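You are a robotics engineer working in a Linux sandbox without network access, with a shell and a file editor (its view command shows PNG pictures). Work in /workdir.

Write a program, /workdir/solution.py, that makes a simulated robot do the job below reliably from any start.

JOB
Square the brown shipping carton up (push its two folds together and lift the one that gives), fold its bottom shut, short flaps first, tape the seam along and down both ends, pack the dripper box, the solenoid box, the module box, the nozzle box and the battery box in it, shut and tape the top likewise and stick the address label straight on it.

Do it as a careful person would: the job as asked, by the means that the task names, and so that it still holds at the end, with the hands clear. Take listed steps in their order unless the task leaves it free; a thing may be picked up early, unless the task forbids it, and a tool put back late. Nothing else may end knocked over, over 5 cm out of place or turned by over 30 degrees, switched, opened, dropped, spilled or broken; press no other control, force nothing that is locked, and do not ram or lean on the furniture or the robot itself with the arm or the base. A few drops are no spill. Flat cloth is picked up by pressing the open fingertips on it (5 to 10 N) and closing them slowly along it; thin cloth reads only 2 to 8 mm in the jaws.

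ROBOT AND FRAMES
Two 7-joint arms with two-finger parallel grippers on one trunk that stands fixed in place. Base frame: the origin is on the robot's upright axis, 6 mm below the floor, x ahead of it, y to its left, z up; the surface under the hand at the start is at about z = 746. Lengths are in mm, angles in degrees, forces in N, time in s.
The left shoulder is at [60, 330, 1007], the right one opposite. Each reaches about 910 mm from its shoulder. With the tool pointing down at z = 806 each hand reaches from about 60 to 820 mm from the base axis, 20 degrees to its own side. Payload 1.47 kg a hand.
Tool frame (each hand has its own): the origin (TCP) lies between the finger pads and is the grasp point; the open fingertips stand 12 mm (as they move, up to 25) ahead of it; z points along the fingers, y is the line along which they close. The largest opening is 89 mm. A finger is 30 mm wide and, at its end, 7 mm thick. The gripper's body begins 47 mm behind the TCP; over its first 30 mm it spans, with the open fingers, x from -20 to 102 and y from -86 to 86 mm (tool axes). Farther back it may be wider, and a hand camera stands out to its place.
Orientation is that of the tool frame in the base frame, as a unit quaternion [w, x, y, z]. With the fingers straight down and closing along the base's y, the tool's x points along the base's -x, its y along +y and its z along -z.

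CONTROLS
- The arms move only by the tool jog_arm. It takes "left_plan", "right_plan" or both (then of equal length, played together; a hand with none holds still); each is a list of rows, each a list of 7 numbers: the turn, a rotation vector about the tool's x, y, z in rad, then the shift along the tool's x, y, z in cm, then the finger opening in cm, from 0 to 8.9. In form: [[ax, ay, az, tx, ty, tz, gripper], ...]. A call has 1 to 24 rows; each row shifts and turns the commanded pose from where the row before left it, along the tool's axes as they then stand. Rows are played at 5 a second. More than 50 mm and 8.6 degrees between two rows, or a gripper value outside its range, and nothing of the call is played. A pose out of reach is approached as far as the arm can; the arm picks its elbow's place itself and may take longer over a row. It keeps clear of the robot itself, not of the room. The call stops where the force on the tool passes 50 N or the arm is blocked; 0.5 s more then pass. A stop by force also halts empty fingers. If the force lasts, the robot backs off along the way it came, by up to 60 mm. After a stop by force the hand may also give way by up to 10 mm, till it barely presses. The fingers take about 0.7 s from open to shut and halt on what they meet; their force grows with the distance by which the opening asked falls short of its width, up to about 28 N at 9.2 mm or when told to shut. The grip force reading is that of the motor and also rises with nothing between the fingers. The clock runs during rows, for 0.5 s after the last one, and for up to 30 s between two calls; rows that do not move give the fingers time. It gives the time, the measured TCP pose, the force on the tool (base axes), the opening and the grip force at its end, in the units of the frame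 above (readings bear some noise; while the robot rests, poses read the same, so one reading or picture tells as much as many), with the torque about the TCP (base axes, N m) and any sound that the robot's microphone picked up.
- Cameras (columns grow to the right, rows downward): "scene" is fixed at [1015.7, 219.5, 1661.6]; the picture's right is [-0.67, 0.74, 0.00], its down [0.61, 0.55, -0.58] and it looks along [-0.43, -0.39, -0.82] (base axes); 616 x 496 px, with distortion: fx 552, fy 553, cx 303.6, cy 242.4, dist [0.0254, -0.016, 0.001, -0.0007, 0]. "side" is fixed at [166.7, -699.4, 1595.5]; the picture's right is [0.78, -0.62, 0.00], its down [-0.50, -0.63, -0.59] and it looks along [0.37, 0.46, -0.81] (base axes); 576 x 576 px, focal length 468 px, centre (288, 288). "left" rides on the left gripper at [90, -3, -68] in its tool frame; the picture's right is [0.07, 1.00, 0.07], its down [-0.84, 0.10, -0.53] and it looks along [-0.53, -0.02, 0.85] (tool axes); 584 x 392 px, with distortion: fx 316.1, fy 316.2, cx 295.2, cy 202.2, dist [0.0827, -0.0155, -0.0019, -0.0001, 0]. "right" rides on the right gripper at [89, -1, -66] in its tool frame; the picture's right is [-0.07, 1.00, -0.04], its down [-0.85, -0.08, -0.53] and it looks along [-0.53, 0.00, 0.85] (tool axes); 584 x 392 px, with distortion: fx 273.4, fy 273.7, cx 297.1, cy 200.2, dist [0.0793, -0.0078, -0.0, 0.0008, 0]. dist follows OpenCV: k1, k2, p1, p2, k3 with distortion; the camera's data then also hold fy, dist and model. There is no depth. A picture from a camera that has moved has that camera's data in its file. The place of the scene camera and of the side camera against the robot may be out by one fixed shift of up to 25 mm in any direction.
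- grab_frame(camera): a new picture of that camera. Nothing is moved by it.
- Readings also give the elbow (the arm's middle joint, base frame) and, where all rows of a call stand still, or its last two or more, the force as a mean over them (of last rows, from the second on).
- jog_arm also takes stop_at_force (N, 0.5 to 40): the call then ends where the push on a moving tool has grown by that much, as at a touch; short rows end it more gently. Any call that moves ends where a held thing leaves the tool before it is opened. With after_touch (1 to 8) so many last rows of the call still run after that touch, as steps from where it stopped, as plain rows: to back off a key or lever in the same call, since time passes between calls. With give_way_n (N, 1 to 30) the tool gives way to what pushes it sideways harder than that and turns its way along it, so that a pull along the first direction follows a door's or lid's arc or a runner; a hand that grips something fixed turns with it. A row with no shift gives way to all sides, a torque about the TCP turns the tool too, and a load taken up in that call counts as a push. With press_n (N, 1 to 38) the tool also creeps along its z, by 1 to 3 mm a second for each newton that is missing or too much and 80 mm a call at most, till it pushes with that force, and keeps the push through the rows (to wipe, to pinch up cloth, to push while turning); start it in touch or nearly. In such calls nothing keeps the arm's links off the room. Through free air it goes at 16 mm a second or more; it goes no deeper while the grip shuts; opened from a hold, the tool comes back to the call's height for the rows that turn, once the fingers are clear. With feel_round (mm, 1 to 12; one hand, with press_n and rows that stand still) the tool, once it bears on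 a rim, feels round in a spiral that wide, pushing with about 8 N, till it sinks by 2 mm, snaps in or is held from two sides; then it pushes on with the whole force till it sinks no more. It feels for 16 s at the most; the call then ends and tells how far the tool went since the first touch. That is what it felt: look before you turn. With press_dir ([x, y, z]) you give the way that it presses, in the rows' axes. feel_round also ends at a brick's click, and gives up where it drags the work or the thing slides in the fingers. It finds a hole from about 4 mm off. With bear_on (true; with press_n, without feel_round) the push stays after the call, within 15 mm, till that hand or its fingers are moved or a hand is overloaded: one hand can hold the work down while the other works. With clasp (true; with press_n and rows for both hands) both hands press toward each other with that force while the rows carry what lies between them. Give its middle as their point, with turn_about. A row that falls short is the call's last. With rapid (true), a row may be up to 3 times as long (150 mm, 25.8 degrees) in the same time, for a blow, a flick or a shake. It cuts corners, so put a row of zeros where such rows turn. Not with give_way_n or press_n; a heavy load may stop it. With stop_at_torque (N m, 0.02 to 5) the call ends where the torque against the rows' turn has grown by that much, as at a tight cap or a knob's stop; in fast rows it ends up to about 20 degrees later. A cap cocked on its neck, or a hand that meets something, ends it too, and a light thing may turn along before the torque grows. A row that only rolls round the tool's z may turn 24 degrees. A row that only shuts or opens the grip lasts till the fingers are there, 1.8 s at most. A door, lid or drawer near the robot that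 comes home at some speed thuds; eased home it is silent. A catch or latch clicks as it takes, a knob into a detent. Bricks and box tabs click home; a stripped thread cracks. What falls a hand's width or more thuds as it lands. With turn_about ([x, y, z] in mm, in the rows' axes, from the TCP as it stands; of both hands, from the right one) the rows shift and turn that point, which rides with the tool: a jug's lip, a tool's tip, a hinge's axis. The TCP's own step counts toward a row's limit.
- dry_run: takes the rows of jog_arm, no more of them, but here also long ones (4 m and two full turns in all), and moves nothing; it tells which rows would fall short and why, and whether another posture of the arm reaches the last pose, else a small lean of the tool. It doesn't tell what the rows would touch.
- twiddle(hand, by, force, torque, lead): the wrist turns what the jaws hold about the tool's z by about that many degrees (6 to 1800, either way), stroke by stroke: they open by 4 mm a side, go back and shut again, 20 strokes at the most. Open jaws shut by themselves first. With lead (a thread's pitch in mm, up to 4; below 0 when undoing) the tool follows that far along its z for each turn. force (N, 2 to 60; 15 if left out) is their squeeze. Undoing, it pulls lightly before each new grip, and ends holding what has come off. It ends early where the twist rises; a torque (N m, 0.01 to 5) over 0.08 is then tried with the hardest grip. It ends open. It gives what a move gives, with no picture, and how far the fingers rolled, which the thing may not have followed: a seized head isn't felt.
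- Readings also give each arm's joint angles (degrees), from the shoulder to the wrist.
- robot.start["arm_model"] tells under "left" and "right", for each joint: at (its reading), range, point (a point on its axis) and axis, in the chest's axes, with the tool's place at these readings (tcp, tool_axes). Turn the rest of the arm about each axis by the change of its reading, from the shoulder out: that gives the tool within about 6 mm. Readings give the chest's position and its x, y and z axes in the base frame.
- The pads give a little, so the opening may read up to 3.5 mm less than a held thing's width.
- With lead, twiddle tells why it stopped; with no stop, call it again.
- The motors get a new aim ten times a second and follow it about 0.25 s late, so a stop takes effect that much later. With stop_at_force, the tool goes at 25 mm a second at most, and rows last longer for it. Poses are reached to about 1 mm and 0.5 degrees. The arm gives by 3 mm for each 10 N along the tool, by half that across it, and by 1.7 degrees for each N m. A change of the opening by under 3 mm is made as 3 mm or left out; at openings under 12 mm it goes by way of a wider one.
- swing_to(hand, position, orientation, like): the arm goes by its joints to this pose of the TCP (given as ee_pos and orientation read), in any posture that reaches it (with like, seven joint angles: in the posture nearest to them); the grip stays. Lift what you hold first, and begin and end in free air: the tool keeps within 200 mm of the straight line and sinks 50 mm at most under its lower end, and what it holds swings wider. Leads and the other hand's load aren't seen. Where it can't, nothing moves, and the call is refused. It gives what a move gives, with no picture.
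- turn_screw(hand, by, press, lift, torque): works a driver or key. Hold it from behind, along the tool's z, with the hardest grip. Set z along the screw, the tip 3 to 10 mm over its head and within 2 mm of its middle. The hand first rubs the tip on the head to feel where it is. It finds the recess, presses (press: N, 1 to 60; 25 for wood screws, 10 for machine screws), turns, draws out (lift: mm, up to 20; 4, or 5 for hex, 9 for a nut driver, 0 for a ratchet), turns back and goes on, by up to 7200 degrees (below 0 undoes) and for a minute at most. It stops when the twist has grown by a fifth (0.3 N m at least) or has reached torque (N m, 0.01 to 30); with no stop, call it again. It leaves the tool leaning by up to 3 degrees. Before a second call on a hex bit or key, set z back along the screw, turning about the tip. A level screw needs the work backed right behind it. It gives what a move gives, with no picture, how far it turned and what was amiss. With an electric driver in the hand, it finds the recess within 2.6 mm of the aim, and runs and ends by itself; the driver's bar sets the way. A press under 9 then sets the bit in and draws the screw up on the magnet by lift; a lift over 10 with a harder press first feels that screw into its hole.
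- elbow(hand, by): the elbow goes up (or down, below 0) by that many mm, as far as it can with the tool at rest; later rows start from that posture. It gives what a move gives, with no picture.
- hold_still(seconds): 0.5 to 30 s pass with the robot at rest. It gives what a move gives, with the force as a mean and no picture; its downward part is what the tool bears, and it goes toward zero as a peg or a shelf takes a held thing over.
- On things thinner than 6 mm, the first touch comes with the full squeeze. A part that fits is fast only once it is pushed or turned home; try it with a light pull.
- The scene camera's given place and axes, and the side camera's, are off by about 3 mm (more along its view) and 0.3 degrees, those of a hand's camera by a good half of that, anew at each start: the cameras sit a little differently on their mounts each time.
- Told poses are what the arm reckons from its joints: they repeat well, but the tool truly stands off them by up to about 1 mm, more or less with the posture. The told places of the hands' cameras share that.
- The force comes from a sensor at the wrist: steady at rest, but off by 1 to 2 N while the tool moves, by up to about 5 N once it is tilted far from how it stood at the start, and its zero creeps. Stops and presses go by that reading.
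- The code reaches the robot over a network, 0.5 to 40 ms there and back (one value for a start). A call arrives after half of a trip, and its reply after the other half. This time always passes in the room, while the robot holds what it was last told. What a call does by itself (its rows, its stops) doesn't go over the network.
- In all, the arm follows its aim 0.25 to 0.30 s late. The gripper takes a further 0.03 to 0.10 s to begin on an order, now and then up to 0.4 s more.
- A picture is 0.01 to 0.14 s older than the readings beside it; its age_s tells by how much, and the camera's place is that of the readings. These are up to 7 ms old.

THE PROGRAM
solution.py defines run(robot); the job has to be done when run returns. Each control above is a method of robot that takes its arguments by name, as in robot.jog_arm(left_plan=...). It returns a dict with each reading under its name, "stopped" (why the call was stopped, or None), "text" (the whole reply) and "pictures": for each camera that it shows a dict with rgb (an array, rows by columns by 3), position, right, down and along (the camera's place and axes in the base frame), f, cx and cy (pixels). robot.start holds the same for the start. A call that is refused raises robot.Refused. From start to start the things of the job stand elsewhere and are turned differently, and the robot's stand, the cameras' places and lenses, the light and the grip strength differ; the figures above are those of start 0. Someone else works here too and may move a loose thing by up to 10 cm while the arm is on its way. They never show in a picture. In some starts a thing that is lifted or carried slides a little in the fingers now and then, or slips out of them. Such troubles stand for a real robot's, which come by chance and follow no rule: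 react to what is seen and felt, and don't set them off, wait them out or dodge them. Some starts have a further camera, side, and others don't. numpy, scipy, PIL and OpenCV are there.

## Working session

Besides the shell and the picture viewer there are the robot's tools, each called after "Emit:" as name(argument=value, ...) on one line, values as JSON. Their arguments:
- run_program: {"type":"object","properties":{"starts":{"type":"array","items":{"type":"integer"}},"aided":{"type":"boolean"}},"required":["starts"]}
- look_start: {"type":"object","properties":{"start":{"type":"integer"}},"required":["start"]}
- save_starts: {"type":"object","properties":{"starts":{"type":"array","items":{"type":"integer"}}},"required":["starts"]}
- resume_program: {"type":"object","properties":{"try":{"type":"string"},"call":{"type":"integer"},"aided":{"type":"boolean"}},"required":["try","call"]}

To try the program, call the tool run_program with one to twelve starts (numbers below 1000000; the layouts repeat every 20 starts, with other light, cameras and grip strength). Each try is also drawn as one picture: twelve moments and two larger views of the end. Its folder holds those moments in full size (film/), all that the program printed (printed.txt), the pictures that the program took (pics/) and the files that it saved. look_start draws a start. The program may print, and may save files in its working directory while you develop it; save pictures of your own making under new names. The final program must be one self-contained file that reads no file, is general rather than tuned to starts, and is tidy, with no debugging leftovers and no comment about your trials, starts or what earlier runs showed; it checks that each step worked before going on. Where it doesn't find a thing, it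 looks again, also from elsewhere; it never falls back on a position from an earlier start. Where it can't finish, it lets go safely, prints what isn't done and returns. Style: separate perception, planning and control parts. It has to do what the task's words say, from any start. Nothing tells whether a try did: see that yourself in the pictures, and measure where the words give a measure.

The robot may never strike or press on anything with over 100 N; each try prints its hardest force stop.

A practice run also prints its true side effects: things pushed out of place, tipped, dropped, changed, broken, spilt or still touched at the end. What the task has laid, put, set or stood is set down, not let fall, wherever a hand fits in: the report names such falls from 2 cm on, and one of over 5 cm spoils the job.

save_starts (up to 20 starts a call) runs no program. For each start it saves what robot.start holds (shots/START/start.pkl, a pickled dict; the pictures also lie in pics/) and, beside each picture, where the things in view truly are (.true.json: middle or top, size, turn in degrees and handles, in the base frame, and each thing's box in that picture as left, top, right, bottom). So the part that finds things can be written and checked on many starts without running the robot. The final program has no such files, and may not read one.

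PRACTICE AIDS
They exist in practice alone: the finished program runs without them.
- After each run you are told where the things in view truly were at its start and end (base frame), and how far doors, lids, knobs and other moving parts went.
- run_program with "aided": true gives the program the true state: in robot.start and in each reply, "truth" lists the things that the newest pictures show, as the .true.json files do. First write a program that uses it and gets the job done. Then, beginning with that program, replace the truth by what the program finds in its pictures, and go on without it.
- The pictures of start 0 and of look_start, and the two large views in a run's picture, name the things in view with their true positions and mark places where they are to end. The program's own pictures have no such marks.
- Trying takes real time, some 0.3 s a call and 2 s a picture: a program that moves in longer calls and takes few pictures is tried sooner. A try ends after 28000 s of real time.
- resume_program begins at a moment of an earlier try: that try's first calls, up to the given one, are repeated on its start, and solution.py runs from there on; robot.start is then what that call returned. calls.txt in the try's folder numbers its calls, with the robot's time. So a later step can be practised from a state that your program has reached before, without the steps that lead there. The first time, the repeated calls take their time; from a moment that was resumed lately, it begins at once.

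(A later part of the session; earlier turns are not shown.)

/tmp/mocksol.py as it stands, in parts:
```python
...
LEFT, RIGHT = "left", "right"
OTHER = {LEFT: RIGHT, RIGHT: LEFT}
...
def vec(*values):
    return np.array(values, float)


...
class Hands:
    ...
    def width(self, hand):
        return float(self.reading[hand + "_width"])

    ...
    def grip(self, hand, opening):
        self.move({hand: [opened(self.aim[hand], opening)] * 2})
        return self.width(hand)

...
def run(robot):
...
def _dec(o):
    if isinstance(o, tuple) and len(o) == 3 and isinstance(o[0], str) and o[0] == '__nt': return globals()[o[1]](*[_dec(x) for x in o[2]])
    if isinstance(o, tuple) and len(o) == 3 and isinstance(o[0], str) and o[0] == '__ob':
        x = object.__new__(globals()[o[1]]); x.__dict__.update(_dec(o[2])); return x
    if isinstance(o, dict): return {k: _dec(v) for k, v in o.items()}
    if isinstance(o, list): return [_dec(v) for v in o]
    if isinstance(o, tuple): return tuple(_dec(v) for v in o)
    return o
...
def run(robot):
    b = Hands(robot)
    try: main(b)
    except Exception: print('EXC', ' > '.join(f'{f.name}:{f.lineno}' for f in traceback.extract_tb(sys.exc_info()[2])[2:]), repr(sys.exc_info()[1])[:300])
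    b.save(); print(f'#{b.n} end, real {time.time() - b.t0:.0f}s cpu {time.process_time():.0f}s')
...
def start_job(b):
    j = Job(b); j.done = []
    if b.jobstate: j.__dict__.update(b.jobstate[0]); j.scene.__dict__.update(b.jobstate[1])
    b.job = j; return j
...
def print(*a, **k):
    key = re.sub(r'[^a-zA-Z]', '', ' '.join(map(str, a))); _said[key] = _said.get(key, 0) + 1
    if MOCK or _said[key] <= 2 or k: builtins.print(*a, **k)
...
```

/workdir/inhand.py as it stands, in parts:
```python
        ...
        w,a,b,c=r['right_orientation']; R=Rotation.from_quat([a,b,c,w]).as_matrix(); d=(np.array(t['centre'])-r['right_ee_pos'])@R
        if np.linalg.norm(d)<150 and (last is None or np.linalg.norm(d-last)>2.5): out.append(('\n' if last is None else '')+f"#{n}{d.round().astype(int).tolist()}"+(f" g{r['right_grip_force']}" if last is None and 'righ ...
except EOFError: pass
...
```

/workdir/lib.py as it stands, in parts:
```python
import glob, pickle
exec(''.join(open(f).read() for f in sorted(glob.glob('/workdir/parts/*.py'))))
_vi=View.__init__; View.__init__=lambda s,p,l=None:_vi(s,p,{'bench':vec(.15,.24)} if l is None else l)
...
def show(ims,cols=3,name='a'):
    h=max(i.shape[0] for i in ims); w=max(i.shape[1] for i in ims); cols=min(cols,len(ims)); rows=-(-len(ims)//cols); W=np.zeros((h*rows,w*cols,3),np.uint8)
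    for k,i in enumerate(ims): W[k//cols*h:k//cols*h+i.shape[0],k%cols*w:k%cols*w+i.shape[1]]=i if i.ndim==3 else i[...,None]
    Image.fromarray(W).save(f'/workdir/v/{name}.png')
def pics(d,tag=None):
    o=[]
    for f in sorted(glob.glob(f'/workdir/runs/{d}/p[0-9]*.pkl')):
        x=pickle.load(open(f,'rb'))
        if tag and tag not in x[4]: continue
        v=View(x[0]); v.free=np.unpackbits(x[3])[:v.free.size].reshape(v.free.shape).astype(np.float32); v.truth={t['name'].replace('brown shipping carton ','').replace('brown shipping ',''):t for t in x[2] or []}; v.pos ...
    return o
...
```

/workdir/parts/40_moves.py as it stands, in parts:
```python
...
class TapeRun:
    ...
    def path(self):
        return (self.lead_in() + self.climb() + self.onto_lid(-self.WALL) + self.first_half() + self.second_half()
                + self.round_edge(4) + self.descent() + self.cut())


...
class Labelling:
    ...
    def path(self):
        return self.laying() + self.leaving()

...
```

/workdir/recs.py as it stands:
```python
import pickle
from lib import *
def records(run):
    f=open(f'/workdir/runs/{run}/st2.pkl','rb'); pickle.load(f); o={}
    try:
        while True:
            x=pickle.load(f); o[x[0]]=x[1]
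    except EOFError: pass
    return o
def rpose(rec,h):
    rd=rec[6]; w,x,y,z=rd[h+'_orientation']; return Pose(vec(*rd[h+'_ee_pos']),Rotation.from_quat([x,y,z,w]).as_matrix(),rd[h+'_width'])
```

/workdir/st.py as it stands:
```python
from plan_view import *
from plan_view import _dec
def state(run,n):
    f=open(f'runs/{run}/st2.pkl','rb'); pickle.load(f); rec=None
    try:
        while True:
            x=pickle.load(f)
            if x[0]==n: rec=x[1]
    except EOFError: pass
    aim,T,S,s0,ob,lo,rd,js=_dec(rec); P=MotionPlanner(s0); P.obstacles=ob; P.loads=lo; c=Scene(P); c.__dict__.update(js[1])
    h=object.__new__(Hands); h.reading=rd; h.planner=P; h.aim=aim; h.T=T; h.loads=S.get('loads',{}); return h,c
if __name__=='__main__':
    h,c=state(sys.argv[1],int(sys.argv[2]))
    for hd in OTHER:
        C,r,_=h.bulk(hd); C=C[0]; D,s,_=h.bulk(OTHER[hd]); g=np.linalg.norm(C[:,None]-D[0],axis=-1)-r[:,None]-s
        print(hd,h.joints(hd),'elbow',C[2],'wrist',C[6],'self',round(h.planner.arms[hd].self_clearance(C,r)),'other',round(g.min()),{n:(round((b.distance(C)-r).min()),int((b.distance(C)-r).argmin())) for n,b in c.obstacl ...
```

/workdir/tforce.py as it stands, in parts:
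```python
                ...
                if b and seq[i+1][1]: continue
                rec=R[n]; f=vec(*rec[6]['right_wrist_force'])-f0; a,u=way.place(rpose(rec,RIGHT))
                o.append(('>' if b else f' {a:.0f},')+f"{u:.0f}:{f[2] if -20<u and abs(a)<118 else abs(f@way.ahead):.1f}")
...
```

Emit:
run_program(starts=[432,433,434,435], aided=true)

```text
start 432: the program ran to its end; ended at 718 s after 450 calls; force stops 0; side effects: none; picture: runs/091_start432/film.png
truly, at the start (base frame, mm): brown shipping carton middle [445.0, -199.0, 737.0], turned -81.0 degrees; dripper box middle [500.0, 181.0, 755.0], turned 100.0 degrees; brown shipping carton inside top [405.0, -205.0, 828.0], turned -81.0 degrees; solenoid box middle [315.0, 210.0, 757.0], turned -20.0 degrees; module box middle [606.0, 209.0, 752.0], turned 7.0 degrees; nozzle box middle [377.0, -42.0, 750.0], turned 116.0 degrees; battery box middle [399.0, 105.0, 746.0], turned -27.0 degrees; address label middle [610.0, 92.0, 810.0], turned -88.0 degrees; brown shipping carton left wall middle [442.0, -179.0, 744.0], turned to 2.0 degrees (shut 90.0, open 0.0); brown shipping carton left bottom flap middle [355.0, -192.0, 744.0], turned to 0.0 degrees (shut 90.0, open 0.0); brown shipping carton back wall middle [472.0, -377.0, 747.0], turned to 178.0 degrees (shut 90.0, open 0.0); brown shipping carton front bottom flap middle [354.0, -213.0, 737.0], turned to 0.0 degrees (shut 90.0, open 0.0); brown shipping carton back bottom flap middle [381.0, -391.0, 747.0], turned to 0.0 degrees (shut 90.0, open 0.0); brown shipping carton left top flap middle [528.0, -166.0, 744.0], turned to 0.0 degrees (shut 90.0, open 0.0); brown shipping carton front top flap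 middle [535.0, -185.0, 737.0], turned to 0.0 degrees (shut 90.0, open 0.0); brown shipping carton back top flap middle [562.0, -363.0, 747.0], turned to 0.0 degrees (shut 90.0, open 0.0)
truly, at the end (base frame, mm): brown shipping carton middle [409.0, -212.0, 871.0], turned -81.0 degrees; dripper box middle [500.0, 181.0, 755.0], turned 100.0 degrees; brown shipping carton inside top [500.0, -198.0, 911.0], turned -81.0 degrees; solenoid box middle [315.0, 210.0, 757.0], turned -20.0 degrees; module box middle [606.0, 209.0, 752.0], turned 7.0 degrees; nozzle box middle [377.0, -42.0, 750.0], turned 116.0 degrees; battery box middle [399.0, 105.0, 746.0], turned -27.0 degrees; address label middle [610.0, 92.0, 810.0], turned -88.0 degrees; red tape gun middle [499.0, -607.0, 764.0], turned -33.0 degrees; brown shipping carton right wall middle [517.0, -307.0, 871.0], turned to 90.5 degrees (shut 90.0, open 0.0); brown shipping carton right bottom flap middle [509.0, -262.0, 913.0], turned to 90.0 degrees (shut 90.0, open 0.0); brown shipping carton right top flap middle [517.0, -307.0, 784.0], turned to 0.0 degrees (shut 90.0, open 0.0); brown shipping carton front bottom flap middle [454.0, -205.0, 917.0], turned to 90.2 degrees (shut 90.0, open 0.0); brown shipping carton back bottom flap middle [545.0, -189.0, 917.0], turned to 90.3 degrees (shut 90.0, open 0.0)
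truly, parts that move: brown shipping carton left wall turns from 90 (shut) to 0 (open) degrees: 2 at the start, 2 to 135 on the way, 90.5 at the end; brown shipping carton left bottom flap turns from 90 (shut) to 0 (open) degrees: 0 at the start, -0.1 to 116 on the way, 90 at the end; brown shipping carton back wall turns from 90 (shut) to 0 (open) degrees: 178 at the start, 45 to 178 on the way, 89.5 at the end; brown shipping carton front bottom flap turns from 90 (shut) to 0 (open) degrees: 0 at the start, 0 to 90.3 on the way, 90.2 at the end; brown shipping carton back bottom flap turns from 90 (shut) to 0 (open) degrees: 0 at the start, -1.3 to 90.3 on the way, 90.3 at the end; brown shipping carton left top flap turns from 90 (shut) to 0 (open) degrees: 0 at the start, -0.1 to 0 on the way, -0.1 at the end; brown shipping carton front top flap turns from 90 (shut) to 0 (open) degrees: 0 at the start, -1.4 to 1.2 on the way, -0.3 at the end; brown shipping carton back top flap turns from 90 (shut) to 0 (open) degrees: 0 at the start, -0.1 to 3.2 on the way, 1.6 at the end
#16 surv; #34 squa; #51 stan; #93 fold; #158 {'heard': 'snap'}
#178 tape; #187 NOWAY right reach main 1 now [  40.  -39.  -85.  150. -119.   25.   86.] 75.0
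trying again: the tape gun is not back in its place
DROP #187-214 at [ 432. -587.  876.] home [ 490. -606.] now [493.0, -607.0, 764.0] 0
#224 NOWAY right reach main 1 now [  40.  -19.  -84.  145. -130.   10.  110.] 76.0
trying again: the tape gun is not back in its place
DROP #224-254 at [ 434. -588.  876.] home [ 492. -606.] now [496.0, -608.0, 764.0] 0
#263 NOWAY right reach main 1 now [  42.  -19.  -86.  144. -132.    8.  111.] 75.0
trying again: the tape gun is not back in its place
DROP #263-315 at [ 436. -590.  876.] (455,-631,y-18,0) home [ 494. -607.] now [497.0, -608.0, 764.0] 0
trying again: the tape gun is not back in its place
#344 REFUSED swing_to it found no way there; nothing moved
#346 swing posture off by 15
DROP #324-353 at [ 437. -589.  876.] home [ 494. -607.] now [497.0, -606.0, 764.0] 0
#362 NOWAY right reach main 1 now [-61.  -7.  30. 152.  22.   6. -19.] 47.0
trying again: the tape gun is not back in its place
DROP #362-385 at [ 436. -587.  876.] home [ 495. -605.] now [499.0, -606.0, 764.0] 0
trying again: the tape gun is not back in its place
DROP #397-450 at [ 439. -588.  876.] (451,-618,y-16,0) home [ 496. -606.] now [499.0, -607.0, 764.0] 0
#450 end, real 891s cpu 38s

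start 433: the program ran to its end; ended at 459 s after 267 calls; force stops 0; side effects: none; picture: runs/091_start433/film.png
truly, at the start (base frame, mm): brown shipping carton middle [507.0, -64.0, 751.0], turned -61.0 degrees; dripper box middle [458.0, 293.0, 767.0], turned 1.0 degrees; brown shipping carton inside top [473.0, -83.0, 842.0], turned -61.0 degrees; solenoid box middle [679.0, 89.0, 769.0], turned 4.0 degrees; module box middle [528.0, 153.0, 765.0], turned -96.0 degrees; nozzle box middle [331.0, 362.0, 763.0], turned -140.0 degrees; battery box middle [431.0, 171.0, 759.0], turned 163.0 degrees; address label middle [639.0, 326.0, 824.0], turned -93.0 degrees; brown shipping carton left bottom flap middle [421.0, -89.0, 758.0], turned to 0.0 degrees (shut 90.0, open 0.0); brown shipping carton front bottom flap middle [428.0, -109.0, 751.0], turned to 0.0 degrees (shut 90.0, open 0.0); brown shipping carton left wall middle [498.0, -47.0, 758.0], turned to 2.0 degrees (shut 90.0, open 0.0); brown shipping carton left top flap middle [574.0, -4.0, 758.0], turned to 0.0 degrees (shut 90.0, open 0.0); brown shipping carton front top flap middle [587.0, -20.0, 751.0], turned to 0.0 degrees (shut 90.0, open 0.0); brown shipping carton back bottom flap middle [515.0, -266.0, 761.0], turned to 0.0 degrees (shut 90.0, open 0.0); label feeder middle [665.0, 325.0, 786.0], turned -93.0 degrees; brown shipping carton back wall middle [595.0, -221.0, 761.0], turned to 178.0 degrees (shut 90.0, open 0.0)
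truly, at the end (base frame, mm): brown shipping carton middle [392.0, -174.0, 885.0], turned -77.0 degrees; dripper box middle [458.0, 293.0, 767.0], turned 1.0 degrees; brown shipping carton inside top [481.0, -153.0, 925.0], turned -77.0 degrees; solenoid box middle [679.0, 89.0, 769.0], turned 4.0 degrees; module box middle [528.0, 153.0, 765.0], turned -96.0 degrees; battery box middle [431.0, 171.0, 759.0], turned 163.0 degrees; address label middle [639.0, 326.0, 824.0], turned -93.0 degrees; red tape gun middle [657.0, -516.0, 778.0], turned 27.0 degrees; brown shipping carton right wall middle [507.0, -262.0, 885.0], turned to 89.9 degrees (shut 90.0, open 0.0); brown shipping carton right top flap middle [507.0, -262.0, 798.0], turned to 0.1 degrees (shut 90.0, open 0.0); brown shipping carton right bottom flap middle [496.0, -218.0, 927.0], turned to 90.0 degrees (shut 90.0, open 0.0); brown shipping carton back wall middle [571.0, -132.0, 885.0], turned to 90.1 degrees (shut 90.0, open 0.0); brown shipping carton back bottom flap middle [526.0, -143.0, 931.0], turned to 90.3 degrees (shut 90.0, open 0.0); brown shipping carton back top flap middle [570.0, -133.0, 794.0], turned to 1.1 degrees (shut 90.0, open 0.0); brown shipping carton front bottom flap middle [436.0, -164.0, 931.0], turned to 90.2 degrees (shut 90.0, open 0.0); brown shipping carton front top flap middle [392.0, -174.0, 794.0], turned to -0.0 degrees (shut 90.0, open 0.0)
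truly, parts that move: brown shipping carton left bottom flap turns from 90 (shut) to 0 (open) degrees: 0 at the start, 0 to 114.8 on the way, 90 at the end; brown shipping carton front bottom flap turns from 90 (shut) to 0 (open) degrees: 0 at the start, 0 to 90.3 on the way, 90.2 at the end; brown shipping carton left wall turns from 90 (shut) to 0 (open) degrees: 2 at the start, 2 to 135 on the way, 89.9 at the end; brown shipping carton left top flap turns from 90 (shut) to 0 (open) degrees: 0 at the start, 0 to 0 on the way, -0 at the end; brown shipping carton front top flap turns from 90 (shut) to 0 (open) degrees: 0 at the start, -0.6 to 1.2 on the way, -0 at the end; brown shipping carton back bottom flap turns from 90 (shut) to 0 (open) degrees: 0 at the start, -1.5 to 90.3 on the way, 90.3 at the end; brown shipping carton back wall turns from 90 (shut) to 0 (open) degrees: 178 at the start, 45 to 178 on the way, 90.1 at the end; brown shipping carton right bottom flap turns from 90 (shut) to 0 (open) degrees: -0 at the start, -0.6 to 118.1 on the way, 90 at the end
#16 surv; #33 squa; #52 stan; #94 fold;   gun [-1.8  0.3  9.3]
#158 {'heard': 'snap'}
#178 tape; DROP #188-194 at [ 640. -421.  890.] home [ 699. -430.] now [692.0, -438.0, 778.0] 0
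#206 {'heard': 'thud'}
#222 NOWAY right approach_gun take_gun 3 now [ 26.  -8. -20. 125.  -8.  39.  10.] 74.0
trying again: the tape gun is not back in its place
DROP #205-257 at [ 534. -353. 1190.] (637,-292,y15,-1) home [ 687. -436.] now [693.0, -437.0, 778.0] 0
#267 {'stopped': 'stopped (right hand): the held thing left the tool; the commanded pose is now the measured one', 'stopped (right hand)': 'the held thing left the tool; the commanded pose is now the measured one'}
#267 swing posture off by 55
EXC reach:1858 > _approach:2681 > approach:1841 > <genexpr>:1841 > swing:1823 > swing:1823 > swing:1820 > check:1738 Failed('the gun has slipped out of the fingers')
#267 end, real 594s cpu 32s

start 434: the program ran to its end; ended at 671 s after 426 calls; force stops 0; side effects: none; picture: runs/091_start434/film.png
truly, at the start (base frame, mm): brown shipping carton middle [420.0, -149.0, 748.0], turned -71.0 degrees; dripper box middle [375.0, 227.0, 765.0], turned 88.0 degrees; brown shipping carton inside top [383.0, -162.0, 840.0], turned -71.0 degrees; solenoid box middle [579.0, 202.0, 767.0], turned -136.0 degrees; module box middle [621.0, -51.0, 762.0], turned -101.0 degrees; nozzle box middle [380.0, 68.0, 760.0], turned 11.0 degrees; battery box middle [520.0, 55.0, 757.0], turned 84.0 degrees; address label middle [686.0, 91.0, 822.0], turned -99.0 degrees; brown shipping carton left wall middle [414.0, -130.0, 755.0], turned to 2.0 degrees (shut 90.0, open 0.0); brown shipping carton left bottom flap middle [331.0, -159.0, 755.0], turned to 0.0 degrees (shut 90.0, open 0.0); brown shipping carton front bottom flap middle [334.0, -179.0, 748.0], turned to 0.0 degrees (shut 90.0, open 0.0); brown shipping carton back wall middle [480.0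, -319.0, 758.0], turned to 178.0 degrees (shut 90.0, open 0.0); brown shipping carton back bottom flap middle [394.0, -349.0, 758.0], turned to 0.0 degrees (shut 90.0, open 0.0); brown shipping carton left top flap middle [496.0, -101.0, 755.0], turned to 0.0 degrees (shut 90.0, open 0.0); brown shipping carton right wall middle [487.0, -338.0, 751.0], turned to 2.0 degrees (shut 90.0, open 0.0); brown shipping carton right bottom flap middle [404.0, -367.0, 751.0], turned to -0.0 degrees (shut 90.0, open 0.0)
truly, at the end (base frame, mm): brown shipping carton middle [365.0, -182.0, 883.0], turned -80.0 degrees; dripper box middle [375.0, 227.0, 765.0], turned 88.0 degrees; brown shipping carton inside top [455.0, -167.0, 923.0], turned -80.0 degrees; solenoid box middle [579.0, 202.0, 767.0], turned -136.0 degrees; module box middle [621.0, -51.0, 762.0], turned -101.0 degrees; nozzle box middle [380.0, 68.0, 760.0], turned 11.0 degrees; battery box middle [520.0, 55.0, 757.0], turned 84.0 degrees; address label middle [686.0, 91.0, 822.0], turned -99.0 degrees; red tape gun middle [381.0, -613.0, 775.0], turned 46.0 degrees; brown shipping carton right wall middle [474.0, -277.0, 883.0], turned to 89.7 degrees (shut 90.0, open 0.0); brown shipping carton right bottom flap middle [467.0, -232.0, 925.0], turned to 90.0 degrees (shut 90.0, open 0.0); brown shipping carton right top flap middle [474.0, -277.0, 796.0], turned to 0.2 degrees (shut 90.0, open 0.0); brown shipping carton left wall middle [437.0, -57.0, 883.0], turned to 89.7 degrees (shut 90.0, open 0.0)
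truly, parts that move: brown shipping carton left wall turns from 90 (shut) to 0 (open) degrees: 2 at the start, 2 to 135 on the way, 89.7 at the end; brown shipping carton left bottom flap turns from 90 (shut) to 0 (open) degrees: 0 at the start, 0 to 115.8 on the way, 90 at the end; brown shipping carton front bottom flap turns from 90 (shut) to 0 (open) degrees: 0 at the start, 0 to 90.3 on the way, 90.2 at the end; brown shipping carton back wall turns from 90 (shut) to 0 (open) degrees: 178 at the start, 45 to 178 on the way, 90.3 at the end; brown shipping carton back bottom flap turns from 90 (shut) to 0 (open) degrees: 0 at the start, -1.1 to 90.3 on the way, 90.3 at the end; brown shipping carton left top flap turns from 90 (shut) to 0 (open) degrees: 0 at the start, 0 to 0 on the way, -0 at the end; brown shipping carton right wall turns from 90 (shut) to 0 (open) degrees: 2 at the start, 2 to 135 on the way, 89.7 at the end; brown shipping carton right bottom flap turns from 90 (shut) to 0 (open) degrees: -0 at the start, -0.4 to 117 on the way, 90 at the end
#17 surv; #20 swing posture off by 15
#39 squa; #61 stan; #102 fold; #168 {'heard': 'snap'}
#186 tape; #196 NOWAY right reach main 1 now [ 36. -72. -90. 130. -32.  60. -74.] 75.0
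#197 {'heard': 'thud'}
trying again: the tape gun is not back in its place
DROP #196-246 at [ 362. -621.  887.] (404,-615,y60,0) home [ 393. -570.] now [393.0, -569.0, 775.0] 0
#256 NOWAY right reach main 1 now [ 37. -73. -89. 129. -34.  62. -74.] 76.0
DROP #256-262 at [ 361. -622.  888.] home [ 391. -569.] now [396.0, -599.0, 775.0] 0
#271 NOWAY right reach main 1 now [ 42. -73. -91. 121. -32.  66. -78.] 75.0
trying again: the tape gun is not back in its place
DROP #271-314 at [ 366. -651.  887.] (519,-704,y53,1) home [ 395. -598.] now [394.0, -597.0, 775.0] 0
#322 {'stopped': 'stopped in row 4 (right hand): the held thing left the tool; the commanded pose is now the measured one'}
trying again: the gun has slipped out of the fingers
#333 NOWAY right reach main 1 now [  80.  -25. -139.  111.   23.   73. -128.] 76.0
#334 {'heard': 'thud'}
trying again: the tape gun is not back in its place
DROP #333-359 at [ 377. -665.  888.] home [ 392. -597.] now [392.0, -598.0, 775.0] 0
#385 {'stopped': 'stopped in row 4 (right hand): the held thing left the tool; the commanded pose is now the measured one', 'heard': 'thud'}
trying again: the gun has slipped out of the fingers
#386 {'stopped': 'stopped in row 1 (right hand): the held thing left the tool; the commanded pose is now the measured one'}
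#388 {'right hand out of reach, approached as far as the arm can': 'row 7 (row 7: the arm is stretched; short by 13.0 mm and 0.0 degrees)'}
trying again: the tape gun is not back in its place
DROP #369-411 at [ 363. -652.  888.] home [ 390. -597.] now [390.0, -596.0, 775.0] 0
#420 NOWAY right reach main 1 now [  64.  -23. -125.  120.   25.   66. -124.] 76.0
#421 {'heard': 'thud'}
DROP #420-426 at [ 364. -650.  888.] home [ 388. -595.] now [381.0, -613.0, 775.0] 0
#426 end, real 835s cpu 40s

start 435: the program ran to its end; ended at 1158 s after 615 calls; force stops 0; side effects: none; picture: runs/091_start435/film.png
truly, at the start (base frame, mm): brown shipping carton middle [447.0, -174.0, 738.0], turned 2.0 degrees; dripper box middle [413.0, 84.0, 757.0], turned 156.0 degrees; brown shipping carton inside top [448.0, -214.0, 830.0], turned 2.0 degrees; solenoid box middle [473.0, 228.0, 759.0], turned -168.0 degrees; module box middle [511.0, 67.0, 754.0], turned 76.0 degrees; nozzle box middle [583.0, 127.0, 752.0], turned -28.0 degrees; battery box middle [586.0, 27.0, 748.0], turned -177.0 degrees; address label middle [720.0, 68.0, 812.0], turned -116.0 degrees; brown shipping carton left bottom flap middle [430.0, -262.0, 745.0], turned to 0.0 degrees (shut 90.0, open 0.0); brown shipping carton left wall middle [427.0, -175.0, 745.0], turned to 2.0 degrees (shut 90.0, open 0.0); brown shipping carton front bottom flap middle [450.0, -266.0, 738.0], turned to 0.0 degrees (shut 90.0, open 0.0); brown shipping carton left top flap middle [423.0, -88.0, 745.0], turned to 0.0 degrees (shut 90.0, open 0.0); brown shipping carton front top flap middle [443.0, -83.0, 738.0], turned to 0.0 degrees (shut 90.0, open 0.0); brown shipping carton back bottom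 flap middle [630.0, -259.0, 748.0], turned to 0.0 degrees (shut 90.0, open 0.0); brown shipping carton back wall middle [626.0, -168.0, 748.0], turned to 178.0 degrees (shut 90.0, open 0.0); brown shipping carton back top flap middle [623.0, -77.0, 748.0], turned to 0.0 degrees (shut 90.0, open 0.0)
truly, at the end (base frame, mm): brown shipping carton middle [391.0, -182.0, 873.0], turned -81.0 degrees; dripper box middle [413.0, 84.0, 757.0], turned 156.0 degrees; brown shipping carton inside top [482.0, -168.0, 912.0], turned -81.0 degrees; solenoid box middle [473.0, 228.0, 759.0], turned -168.0 degrees; module box middle [511.0, 67.0, 754.0], turned 76.0 degrees; nozzle box middle [583.0, 127.0, 752.0], turned -28.0 degrees; battery box middle [586.0, 27.0, 748.0], turned -177.0 degrees; address label middle [720.0, 68.0, 812.0], turned -116.0 degrees; brown shipping carton right wall middle [499.0, -278.0, 873.0], turned to 90.2 degrees (shut 90.0, open 0.0); brown shipping carton right bottom flap middle [492.0, -233.0, 915.0], turned to 90.0 degrees (shut 90.0, open 0.0); red tape gun middle [333.0, -347.0, 764.0], turned 118.0 degrees; brown shipping carton front bottom flap middle [437.0, -175.0, 918.0], turned to 90.2 degrees (shut 90.0, open 0.0); brown shipping carton right top flap middle [499.0, -278.0, 785.0], turned to 0.1 degrees (shut 90.0, open 0.0); brown shipping carton back bottom flap middle [528.0, -160.0, 918.0], turned to 90.3 degrees (shut 90.0, open 0.0); brown shipping carton front top flap middle [391.0, -182.0, 782.0], turned to -0.0 degrees (shut 90.0, open 0.0); brown shipping carton left bottom flap middle [472.0, -102.0, 915.0], turned to 90.0 degrees (shut 90.0, open 0.0)
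truly, parts that move: brown shipping carton left bottom flap turns from 90 (shut) to 0 (open) degrees: 0 at the start, 0 to 117.5 on the way, 90 at the end; brown shipping carton left wall turns from 90 (shut) to 0 (open) degrees: 2 at the start, 2 to 135 on the way, 90.2 at the end; brown shipping carton front bottom flap turns from 90 (shut) to 0 (open) degrees: 0 at the start, 0 to 90.3 on the way, 90.2 at the end; brown shipping carton left top flap turns from 90 (shut) to 0 (open) degrees: 0 at the start, 0 to 0.3 on the way, 0.1 at the end; brown shipping carton front top flap turns from 90 (shut) to 0 (open) degrees: 0 at the start, 0 to 1.3 on the way, -0 at the end; brown shipping carton back bottom flap turns from 90 (shut) to 0 (open) degrees: 0 at the start, -0.9 to 90.3 on the way, 90.3 at the end; brown shipping carton back wall turns from 90 (shut) to 0 (open) degrees: 178 at the start, 45 to 178 on the way, 89.8 at the end; brown shipping carton back top flap turns from 90 (shut) to 0 (open) degrees: 0 at the start, 0 to 3.4 on the way, 1.6 at the end
#15 surv; #19 swing posture off by 15
#62 squa; #80 stan; #122 fold; #185 {'heard': 'snap'}
#208 tape; #227 {'heard': 'thud'}
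#266 NOWAY right approach_gun take_gun 3 now [ -8. -82. -21. 163. -15.  74. -14.] 74.0
trying again: the tape gun is not back in its place
DROP #222-302 at [ 484. -460. 1086.] (314,-434,y-7,0) (298,-482,y-25,-1) home [ 425. -529.] now [428.0, -530.0, 765.0] 0
#311 NOWAY right reach main 1 now [  0. -24. -15. 164. -84.  37. 118.] 21.0
trying again: the tape gun does not lie so that it can be taken
trying again: the tape gun does not lie so that it can be taken
not done: put the tape gun back (the tape gun does not lie so that it can be taken)
DROP #311-615 at [ 386. -486.  877.] (359,-549,y-33,1) (329,-342,y118,1) (330,-345,y118,1) (329,-344,y118,1) (331,-345,y118,1) (327,-350,y118,1) (332,-346,y117,1) (336,-355,y118,1) (332,-346,y118,1) (330,-345,y118,1) (330,-345,y118,1) (329,-344,y118,1) (332,-347,y117,1) (333,-347,y117,1) (330,-346,y118,1) (328,-349,y118,1) home [ 426. -529.] now [333.0, -347.0, 764.0] 176
#615 end, real 1370s cpu 45s
```

```bash
cd /workdir; ./tr 091_435 311 385 | grep -v "pic right\|picture" | cut -c1-140; cat > /tmp/x.py <<'E'
import sys; sys.path.insert(0,'/workdir')
from st import *
o=[]
for v in pics('091_start435'):
    n=int(v.file.split('/p')[-1][:4])
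    if 311<n<390:
        im=v.rgb.copy(); cv2.putText(im,str(n),(5,15),0,.5,(255,255,255)); o.append(cv2.resize(im,None,fx=.7,fy=.7))
show(o,3)
E
python3 /tmp/x.py
```

```text
#311 t513 _run_module_as_main | l [ 410.6 330.4 1096.7] F[ 0.2 0.4 -0.1] w88.8 
#312 t514 _run_module_as_main | r [ 385.7 -486.1 877.3] F[ 0.9 -0.2 -1.5] w29.6 
#313 t516 hold_ _run_module_as_main 
#314 t517 clear_hands.withdraw | l [ 410.2 329.9 1098. ] F[0.2 0.1 0. ] w88.8 
#315 t519 clear_hands.withdraw | r [ 385.8 -485.5 1006.5] F[ 1.1 -0.1 -1.6] w29.6 
#323 t526 lay_gun_anew._approach | r [ 279.7 -476.8 889.6] F[0.1 0.1 0.4] w50.0 
#324 t531 grip_gun.move | r [ 279.2 -477.2 779.7] F[ 0. 0.2 -0.3] w50.0 
#325 t533 grip_gun.grip | r [ 279.2 -477. 779.8] F[0.8 1.1 0.3] w21.8 
#326 t534 lay_gun_anew.grip | r [ 279.2 -477. 779.9] F[0.7 1. 0.4] w21.8 
#327 t538 lay_gun_anew.move | r [ 347.9 -521.2 1064.4] F[ 0. 0.1 -4.5] w21.8 
#328 t543 lay_gun_anew._approach | r [ 421.1 -553.1 1043.9] F[ 1.1 -0.6 -5.6] w21.8 
#329 t544 lay_gun_anew._approach | r [ 420.4 -552.6 1045.4] F[ 1.3 -0.6 -5.6] w21.8 
#330 t549 lay_gun_anew.move | r [ 366.2 -448. 973.6] F[ 1.7 -1.7 1.5] w21.8 
#331 t554 lay_gun_anew.move | r [ 357.6 -433.9 826.3] F[ 1.1 -0.7 -1.9] w21.8 
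#332 t557 lay_gun_anew.move | r [ 358.2 -433.8 777.2] F[-0.1 -2.5 8.2] w21.8 
#333 t558 lay_gun_anew.grip | r [ 357.9 -433.9 777.1] F[ 0.7 -0.1 -1.2] w49.6 
#334 t560 lay_gun_anew.shift | r [ 357.3 -434.1 875.2] F[ 0.5 -0.1 -1.2] w49.6 
#347 t580 lay_gun_anew._approach | r [ 364.4 -442.5 890.2] F[ 0.1 0. -0.3] w49.6 
#348 t585 grip_gun.move | r [ 363.3 -443.2 780.4] F[ 0.1 0.1 -0.2] w49.6 
#349 t587 grip_gun.grip | r [ 363.2 -443.2 780.4] F[-0.1 0. -0.2] w21.8 
#350 t588 lay_gun_anew.grip | r [ 363.2 -443.2 780.4] F[ 0. 0.1 -0.3] w21.8 
#351 t593 lay_gun_anew.move | r [ 326.4 -372. 1064.7] F[ 0.2 -0.1 -4.5] w21.8 
#352 t595 lay_gun_anew._approach | r [ 419.6 -552.9 1044.4] F[ 1. -0.1 -5.5] w21.8 
#353 t596 lay_gun_anew._approach | r [ 421. -552.7 1044.3] F[ 1.1 -0.2 -5.6] w21.8 
#354 t601 lay_gun_anew.move | r [ 368.1 -452.9 973.5] F[ 0.8 -0.2 -5.1] w21.8 
#355 t606 lay_gun_anew.move | r [ 360.5 -438. 829.3] F[ 0.9 -0.5 -1.3] w21.8 
#356 t608 lay_gun_anew.move | r [ 362. -438.2 779. ] F[ 1.9 -1.4 1.9] w21.8 
#357 t610 lay_gun_anew.grip | r [ 361.4 -437.8 779.6] F[ 0.7 -0.1 -0.8] w49.6 
#358 t612 lay_gun_anew.shift | r [ 360. -437.6 876.7] F[ 0.5 0.2 -0.8] w49.6 
#364 t618 lay_gun_anew._approach | r [ 363.8 -445.2 889.1] F[0.2 0.4 0. ] w49.6 
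#365 t623 grip_gun.move | r [ 365. -446.2 779. ] F[0. 0. 0.1] w49.6 
#366 t624 grip_gun.grip | r [ 365.1 -445.8 779.2] F[ 0.3 -1.4 0.3] w21.8 
#367 t625 lay_gun_anew.grip | r [ 365.1 -445.8 779.2] F[ 0.6 -1.6 0.3] w21.8 
#368 t630 lay_gun_anew.move | r [ 326.7 -373.6 1064. ] F[ 0.3 0.1 -4.4] w21.8 
#369 t632 lay_gun_anew._approach | r [ 419.7 -553. 1044.6] F[ 2. -0.8 -5.2] w21.8 
#370 t633 lay_gun_anew._approach | r [ 420. -552.6 1044.4] F[ 1.3 -0.1 -5.3] w21.8 
#371 t638 lay_gun_anew.move | r [ 367.9 -452. 971.8] F[ 0.6 -0.2 -4.8] w21.8 
#372 t643 lay_gun_anew.move | r [ 359.4 -437.8 829. ] F[ 0.8 -0.4 -1.3] w21.8 
#373 t646 lay_gun_anew.move | r [ 361.1 -438.6 777.8] F[-2.5 0.8 9.5] w21.8 
#374 t647 lay_gun_anew.grip | r [ 361. -438.9 777.7] F[ 0.5 0. -0.6] w49.6 
#375 t649 lay_gun_anew.shift | r [ 359.2 -437.1 876.5] F[ 0.6 0.1 -0.9] w49.6 
#381 t655 lay_gun_anew._approach | r [ 364.6 -443.9 889.4] F[0.2 0.2 0. ] w49.6 
#382 t660 grip_gun.move | r [ 364.4 -444.1 779.4] F[ 0. -0.1 0. ] w49.6 
#383 t661 grip_gun.grip | r [ 363.8 -444.2 779.6] F[0.7 0.1 0.1] w21.8 
#384 t662 lay_gun_anew.grip | r [ 363.8 -444.2 779.5] F[ 0.8 -0.2 0.1] w21.8 
#385 t667 lay_gun_anew.move | r [ 326.1 -373.4 1064.9] F[-0.1 0.2 -4.2] w21.8 
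```

View /workdir/v/a.png

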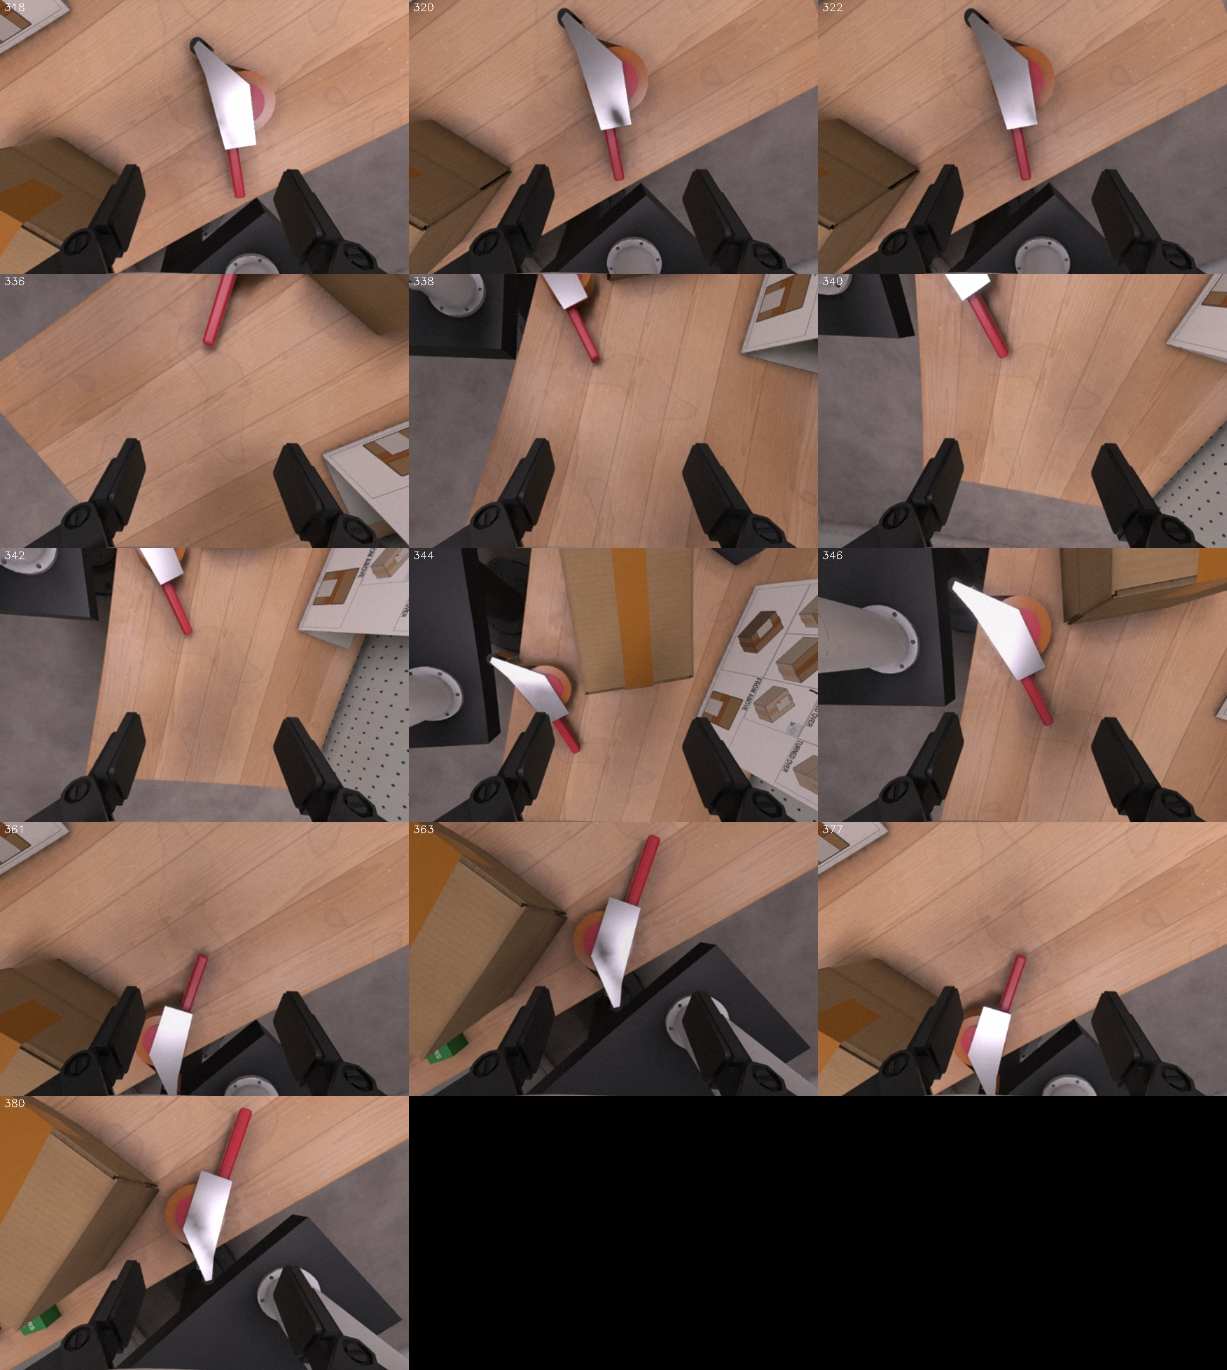

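View /workdir/runs/091_start435/film.png

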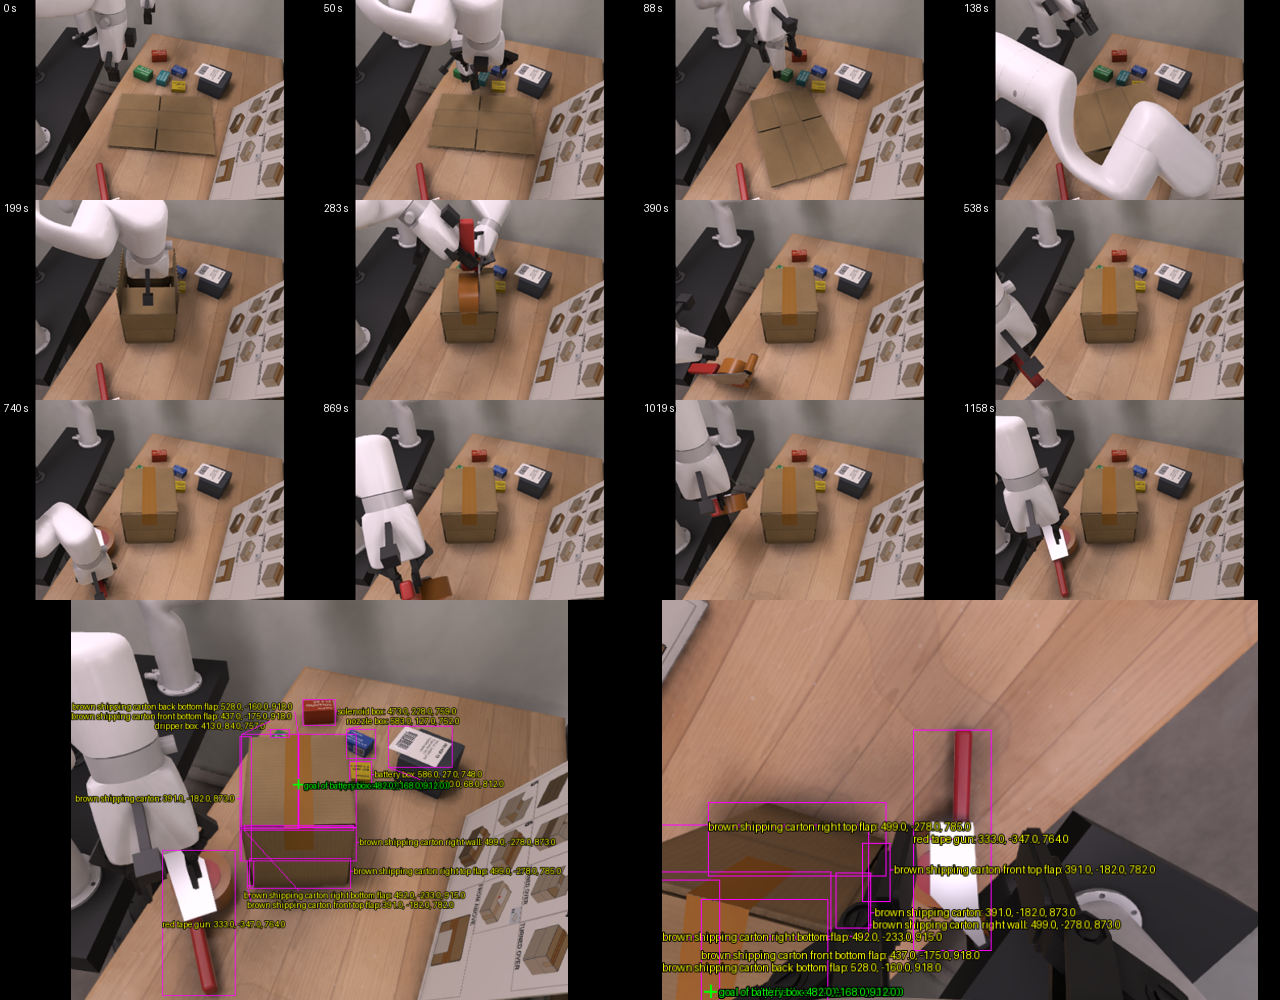

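```bash
cd /workdir && sed -n 20,32p parts/40_moves.py; cat > t_hang.py <<'E'
from st import *
from recs import *
import subprocess
for d in sys.argv[1:]:
    R=records(d); L=subprocess.run(['./tr',d.replace('start',''),'0','999'],capture_output=True,text=True).stdout.splitlines(); k=0
    for l in L:
        if 'lay_gun_anew' in l and '| r' in l and 'swing' not in l and float(l.split(' w')[-1].split()[0])<30 and k<22:
            k+=1; n=int(l.split()[0][1:]); r=R[n][6]; p=rpose(R[n],RIGHT); t=vec(*r['right_torque']); f=vec(*r['right_wrist_force'])
            print(d[9:],n,l.split()[2][13:],p.p.round(),'z',p.R[:,2].round(2),'xz',p.R[:,0].round(1),'F',f[2],'com',(vec(t[1],-t[0])/4.4*1000).round(),'grip',r['right_grip_force'])
E
python3 t_hang.py 091_start433 091_start434 091_start435
```

```text
def leaning(x, lean):
    """Tool axes with the fingers down, tipped by an angle toward x, the side of the camera."""
    return frame(x * sind(lean) - Z * cosd(lean), x)


def viewing_poses(target, reach, direction, near):
    """Poses from which a hand's camera sees a point along a direction, those most like a given pose first."""
    camera, sight = vec(90, 0, -67), rot(Y, -24)
    turns = [frame(direction, heading(yaw)) @ sight.T for yaw in range(0, 360, 45)]
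    turns.sort(key=lambda R: angle_between(R, near.R))
    return [Pose(target - unit(direction) * reach - R @ camera, R, WIDE) for R in turns]
433 228 grip [ 540. -336.  792.] z [ 0.  0. -1.] xz [1.  0.3 0. ] F 2.3 com [25.  9.] grip 14.6
433 229 move [ 618. -314. 1076.] z [ 0. -0. -1.] xz [ 1.   0.3 -0. ] F -4.2 com [48. 30.] grip 14.3
433 232 _approach [ 697. -458. 1057.] z [ 0.6 -0.3 -0.7] xz [ 0.6 -0.3  0.7] F -4.8 com [ 23. -32.] grip 14.3
433 233 move [ 590. -409.  988.] z [ 0.4 -0.2 -0.9] xz [ 0.8 -0.4  0.5] F 3.8 com [-66.  77.] grip 14.5
433 234 move [ 577. -403.  838.] z [ 0.4 -0.2 -0.9] xz [ 0.8 -0.4  0.5] F -0.4 com [-64.  27.] grip 13.7
433 235 move [ 578. -403.  786.] z [ 0.4 -0.2 -0.9] xz [ 0.8 -0.4  0.5] F -0.9 com [-57.  32.] grip 14.0
434 287 grip [ 441. -777.  790.] z [ 0.  0. -1.] xz [-0.6 -0.8 -0. ] F 0.2 com [-7. -9.] grip 16.9
434 288 move [ 490. -712. 1074.] z [ 0.  0. -1.] xz [-0.6 -0.8 -0. ] F -4.1 com [  0. -20.] grip 15.6
434 289 _approach [ 418. -596. 1054.] z [ 0.5  0.5 -0.7] xz [0.5 0.5 0.7] F -4.4 com [20. 18.] grip 16.1
434 290 _approach [ 419. -597. 1054.] z [ 0.5  0.5 -0.7] xz [0.5 0.5 0.7] F -3.9 com [30. 32.] grip 16.3
434 291 move [ 334. -685.  984.] z [ 0.5  0.5 -0.7] xz [0.5 0.5 0.7] F 3.0 com [-109.   20.] grip 17.7
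434 292 move [ 321. -697.  832.] z [ 0.5  0.5 -0.7] xz [0.5 0.5 0.7] F -0.8 com [-39.   7.] grip 13.7
434 293 move [ 322. -698.  780.] z [ 0.5  0.5 -0.7] xz [0.5 0.5 0.7] F -0.6 com [-45.   2.] grip 13.7
435 271 grip [ 203. -456.  778.] z [-0.3  0.1 -0.9] xz [-0.9  0.4  0.3] F 0.7 com [41. 18.] grip 27.5
435 272 move [ 268. -486. 1064.] z [-0. -0. -1.] xz [-0.9  0.4  0. ] F -4.3 com [114. -25.] grip 28.1
435 273 _approach [ 418. -551. 1043.] z [ 0.3 -0.6 -0.7] xz [-0.3  0.6 -0.7] F -5.1 com [ 70. -59.] grip 28.0
435 274 _approach [ 419. -553. 1045.] z [ 0.3 -0.6 -0.7] xz [-0.3  0.6 -0.7] F -5.9 com [ 84. -50.] grip 27.9
435 275 move [ 366. -447.  976.] z [ 0.2 -0.5 -0.9] xz [-0.4  0.8 -0.5] F 4.5 com [ 27. 143.] grip 28.2
435 276 move [ 356. -435.  828.] z [ 0.2 -0.5 -0.9] xz [-0.4  0.8 -0.5] F -1.2 com [ 25. 116.] grip 27.9
435 277 move [ 356. -436.  777.] z [ 0.2 -0.4 -0.9] xz [-0.4  0.8 -0.5] F -0.1 com [-32.  82.] grip 27.7
435 326 grip [ 279. -477.  780.] z [-0. -0. -1.] xz [ 0.8 -0.6 -0. ] F 0.4 com [-9.  9.] grip 27.7
435 327 move [ 348. -521. 1064.] z [-0. -0. -1.] xz [ 0.8 -0.6 -0. ] F -4.5 com [ 82. -70.] grip 28.3
435 328 _approach [ 421. -553. 1044.] z [ 0.3 -0.6 -0.7] xz [-0.3  0.6 -0.7] F -5.6 com [30. 55.] grip 27.7
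435 329 _approach [ 420. -553. 1045.] z [ 0.3 -0.6 -0.7] xz [-0.3  0.6 -0.7] F -5.6 com [20. 52.] grip 28.5
435 330 move [ 366. -448.  974.] z [ 0.2 -0.4 -0.9] xz [-0.4  0.8 -0.5] F 1.5 com [68. -9.] grip 27.9
435 331 move [ 358. -434.  826.] z [ 0.2 -0.4 -0.9] xz [-0.4  0.8 -0.5] F -1.9 com [ 70. -18.] grip 27.9
435 332 move [ 358. -434.  777.] z [ 0.2 -0.4 -0.9] xz [-0.4  0.8 -0.4] F 8.2 com [ 102. -214.] grip 27.7
435 350 grip [ 363. -443.  780.] z [ 0.  0. -1.] xz [ 0.5 -0.9 -0. ] F -0.3 com [-2. -0.] grip 28.0
435 351 move [ 326. -372. 1065.] z [ 0. -0. -1.] xz [ 0.5 -0.9  0. ] F -4.5 com [-25. 102.] grip 27.7
435 352 _approach [ 420. -553. 1044.] z [ 0.3 -0.6 -0.7] xz [ 0.3 -0.6  0.7] F -5.5 com [20. 48.] grip 27.8
435 353 _approach [ 421. -553. 1044.] z [ 0.3 -0.6 -0.7] xz [ 0.3 -0.6  0.7] F -5.6 com [20. 52.] grip 27.8
435 354 move [ 368. -453.  974.] z [ 0.1 -0.3 -0.9] xz [ 0.4 -0.8  0.3] F -5.1 com [ 7. 75.] grip 28.1
435 355 move [ 360. -438.  829.] z [ 0.1 -0.3 -1. ] xz [ 0.4 -0.8  0.3] F -1.3 com [ 64. -30.] grip 28.1
435 356 move [ 362. -438.  779.] z [ 0.1 -0.3 -1. ] xz [ 0.4 -0.8  0.3] F 1.9 com [ 25. -55.] grip 27.8
435 367 grip [ 365. -446.  779.] z [ 0. -0. -1.] xz [ 0.5 -0.9  0. ] F 0.3 com [-5.  5.] grip 27.8
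```

```bash
cd /workdir && cat > /tmp/x.py <<'E'
import sys; sys.path.insert(0,'/workdir')
from st import *
from st import _dec
from recs import *
for d,ns in (('091_start433',(227,228)),('091_start434',(286,287)),('091_start435',(270,271,325,326,349,350))):
    R=records(d)
    for n in ns: r=R[n][6]; print(d,n,r['right_width'],r['right_grip_force'],_dec(R[n][0])[RIGHT].g)
import glob
for d in sorted(glob.glob('runs/08[01]_*'))+['runs/074_start78','runs/077_start96']:
    try: R=records(d[5:])
    except Exception as e: continue
    s=set()
    for n,x in R.items():
        r=x[6]
        for h in OTHER:
            g=_dec(x[0])[h].g; w=r[h+'_width']
            if w-g>2 and w>15 and r[h+'_grip_force']>3: s.add((min(round(w-g),12),round(r[h+'_grip_force']/2)*2))
    print(d,sorted(s))
E
python3 /tmp/x.py
```

```text
091_start433 227 22.1 28.2 0
091_start433 228 22.1 14.6 17.6
091_start434 286 22.0 28.3 0
091_start434 287 22.0 16.9 17.5
091_start435 270 21.8 28.1 0
091_start435 271 21.8 27.5 17.3
091_start435 325 21.8 27.1 0
091_start435 326 21.8 27.7 17.3
091_start435 349 21.8 27.7 0
091_start435 350 21.8 28.0 17.3
runs/080_start64 [(2, 6), (5, 14), (5, 16), (5, 18), (12, 28)]
runs/080_start74 [(2, 4), (5, 14), (6, 18), (12, 28)]
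runs/080_start77 [(2, 4), (2, 18), (5, 12), (5, 14), (6, 18), (12, 26)]
runs/080_start92 [(2, 4), (2, 6), (3, 18), (5, 14), (5, 16), (6, 18), (6, 20), (12, 28)]
runs/081_start79 [(2, 6), (5, 14), (5, 16), (6, 18), (12, 28)]
runs/081_start83 [(2, 6), (2, 16), (5, 14), (5, 16), (5, 18), (6, 16), (6, 18), (12, 28)]
runs/081_start86 [(4, 16), (5, 14), (5, 16), (5, 18), (6, 16), (12, 28)]
runs/081_start98 [(2, 4), (2, 6), (2, 16), (5, 12), (5, 14), (5, 16), (6, 16), (12, 28)]
runs/074_start78 [(12, 24), (12, 26)]
runs/077_start96 [(4, 16), (4, 18), (12, 28)]
```

```bash
cd /workdir; cat > parts_dev/x11.py <<'E'
def main(b):
    j = start_job(b); P = builtins.print
    for seq in ((17.3, 0, 17.6, 0, 18.5, 0, 19.5), (40, 20, 16.3), (40, 17.3), (40, 18.3), (40, 0, 26, 17.3), (0, 14, 17.3, 20.4)):
        o = []
        for g in seq: b.grip(RIGHT, g); o.append(f"{g}:{b.width(RIGHT)}/{b.reading['right_grip_force']}")
        P(*o)
E
./b x11 091_start435 325
```

```text
(no output)
```

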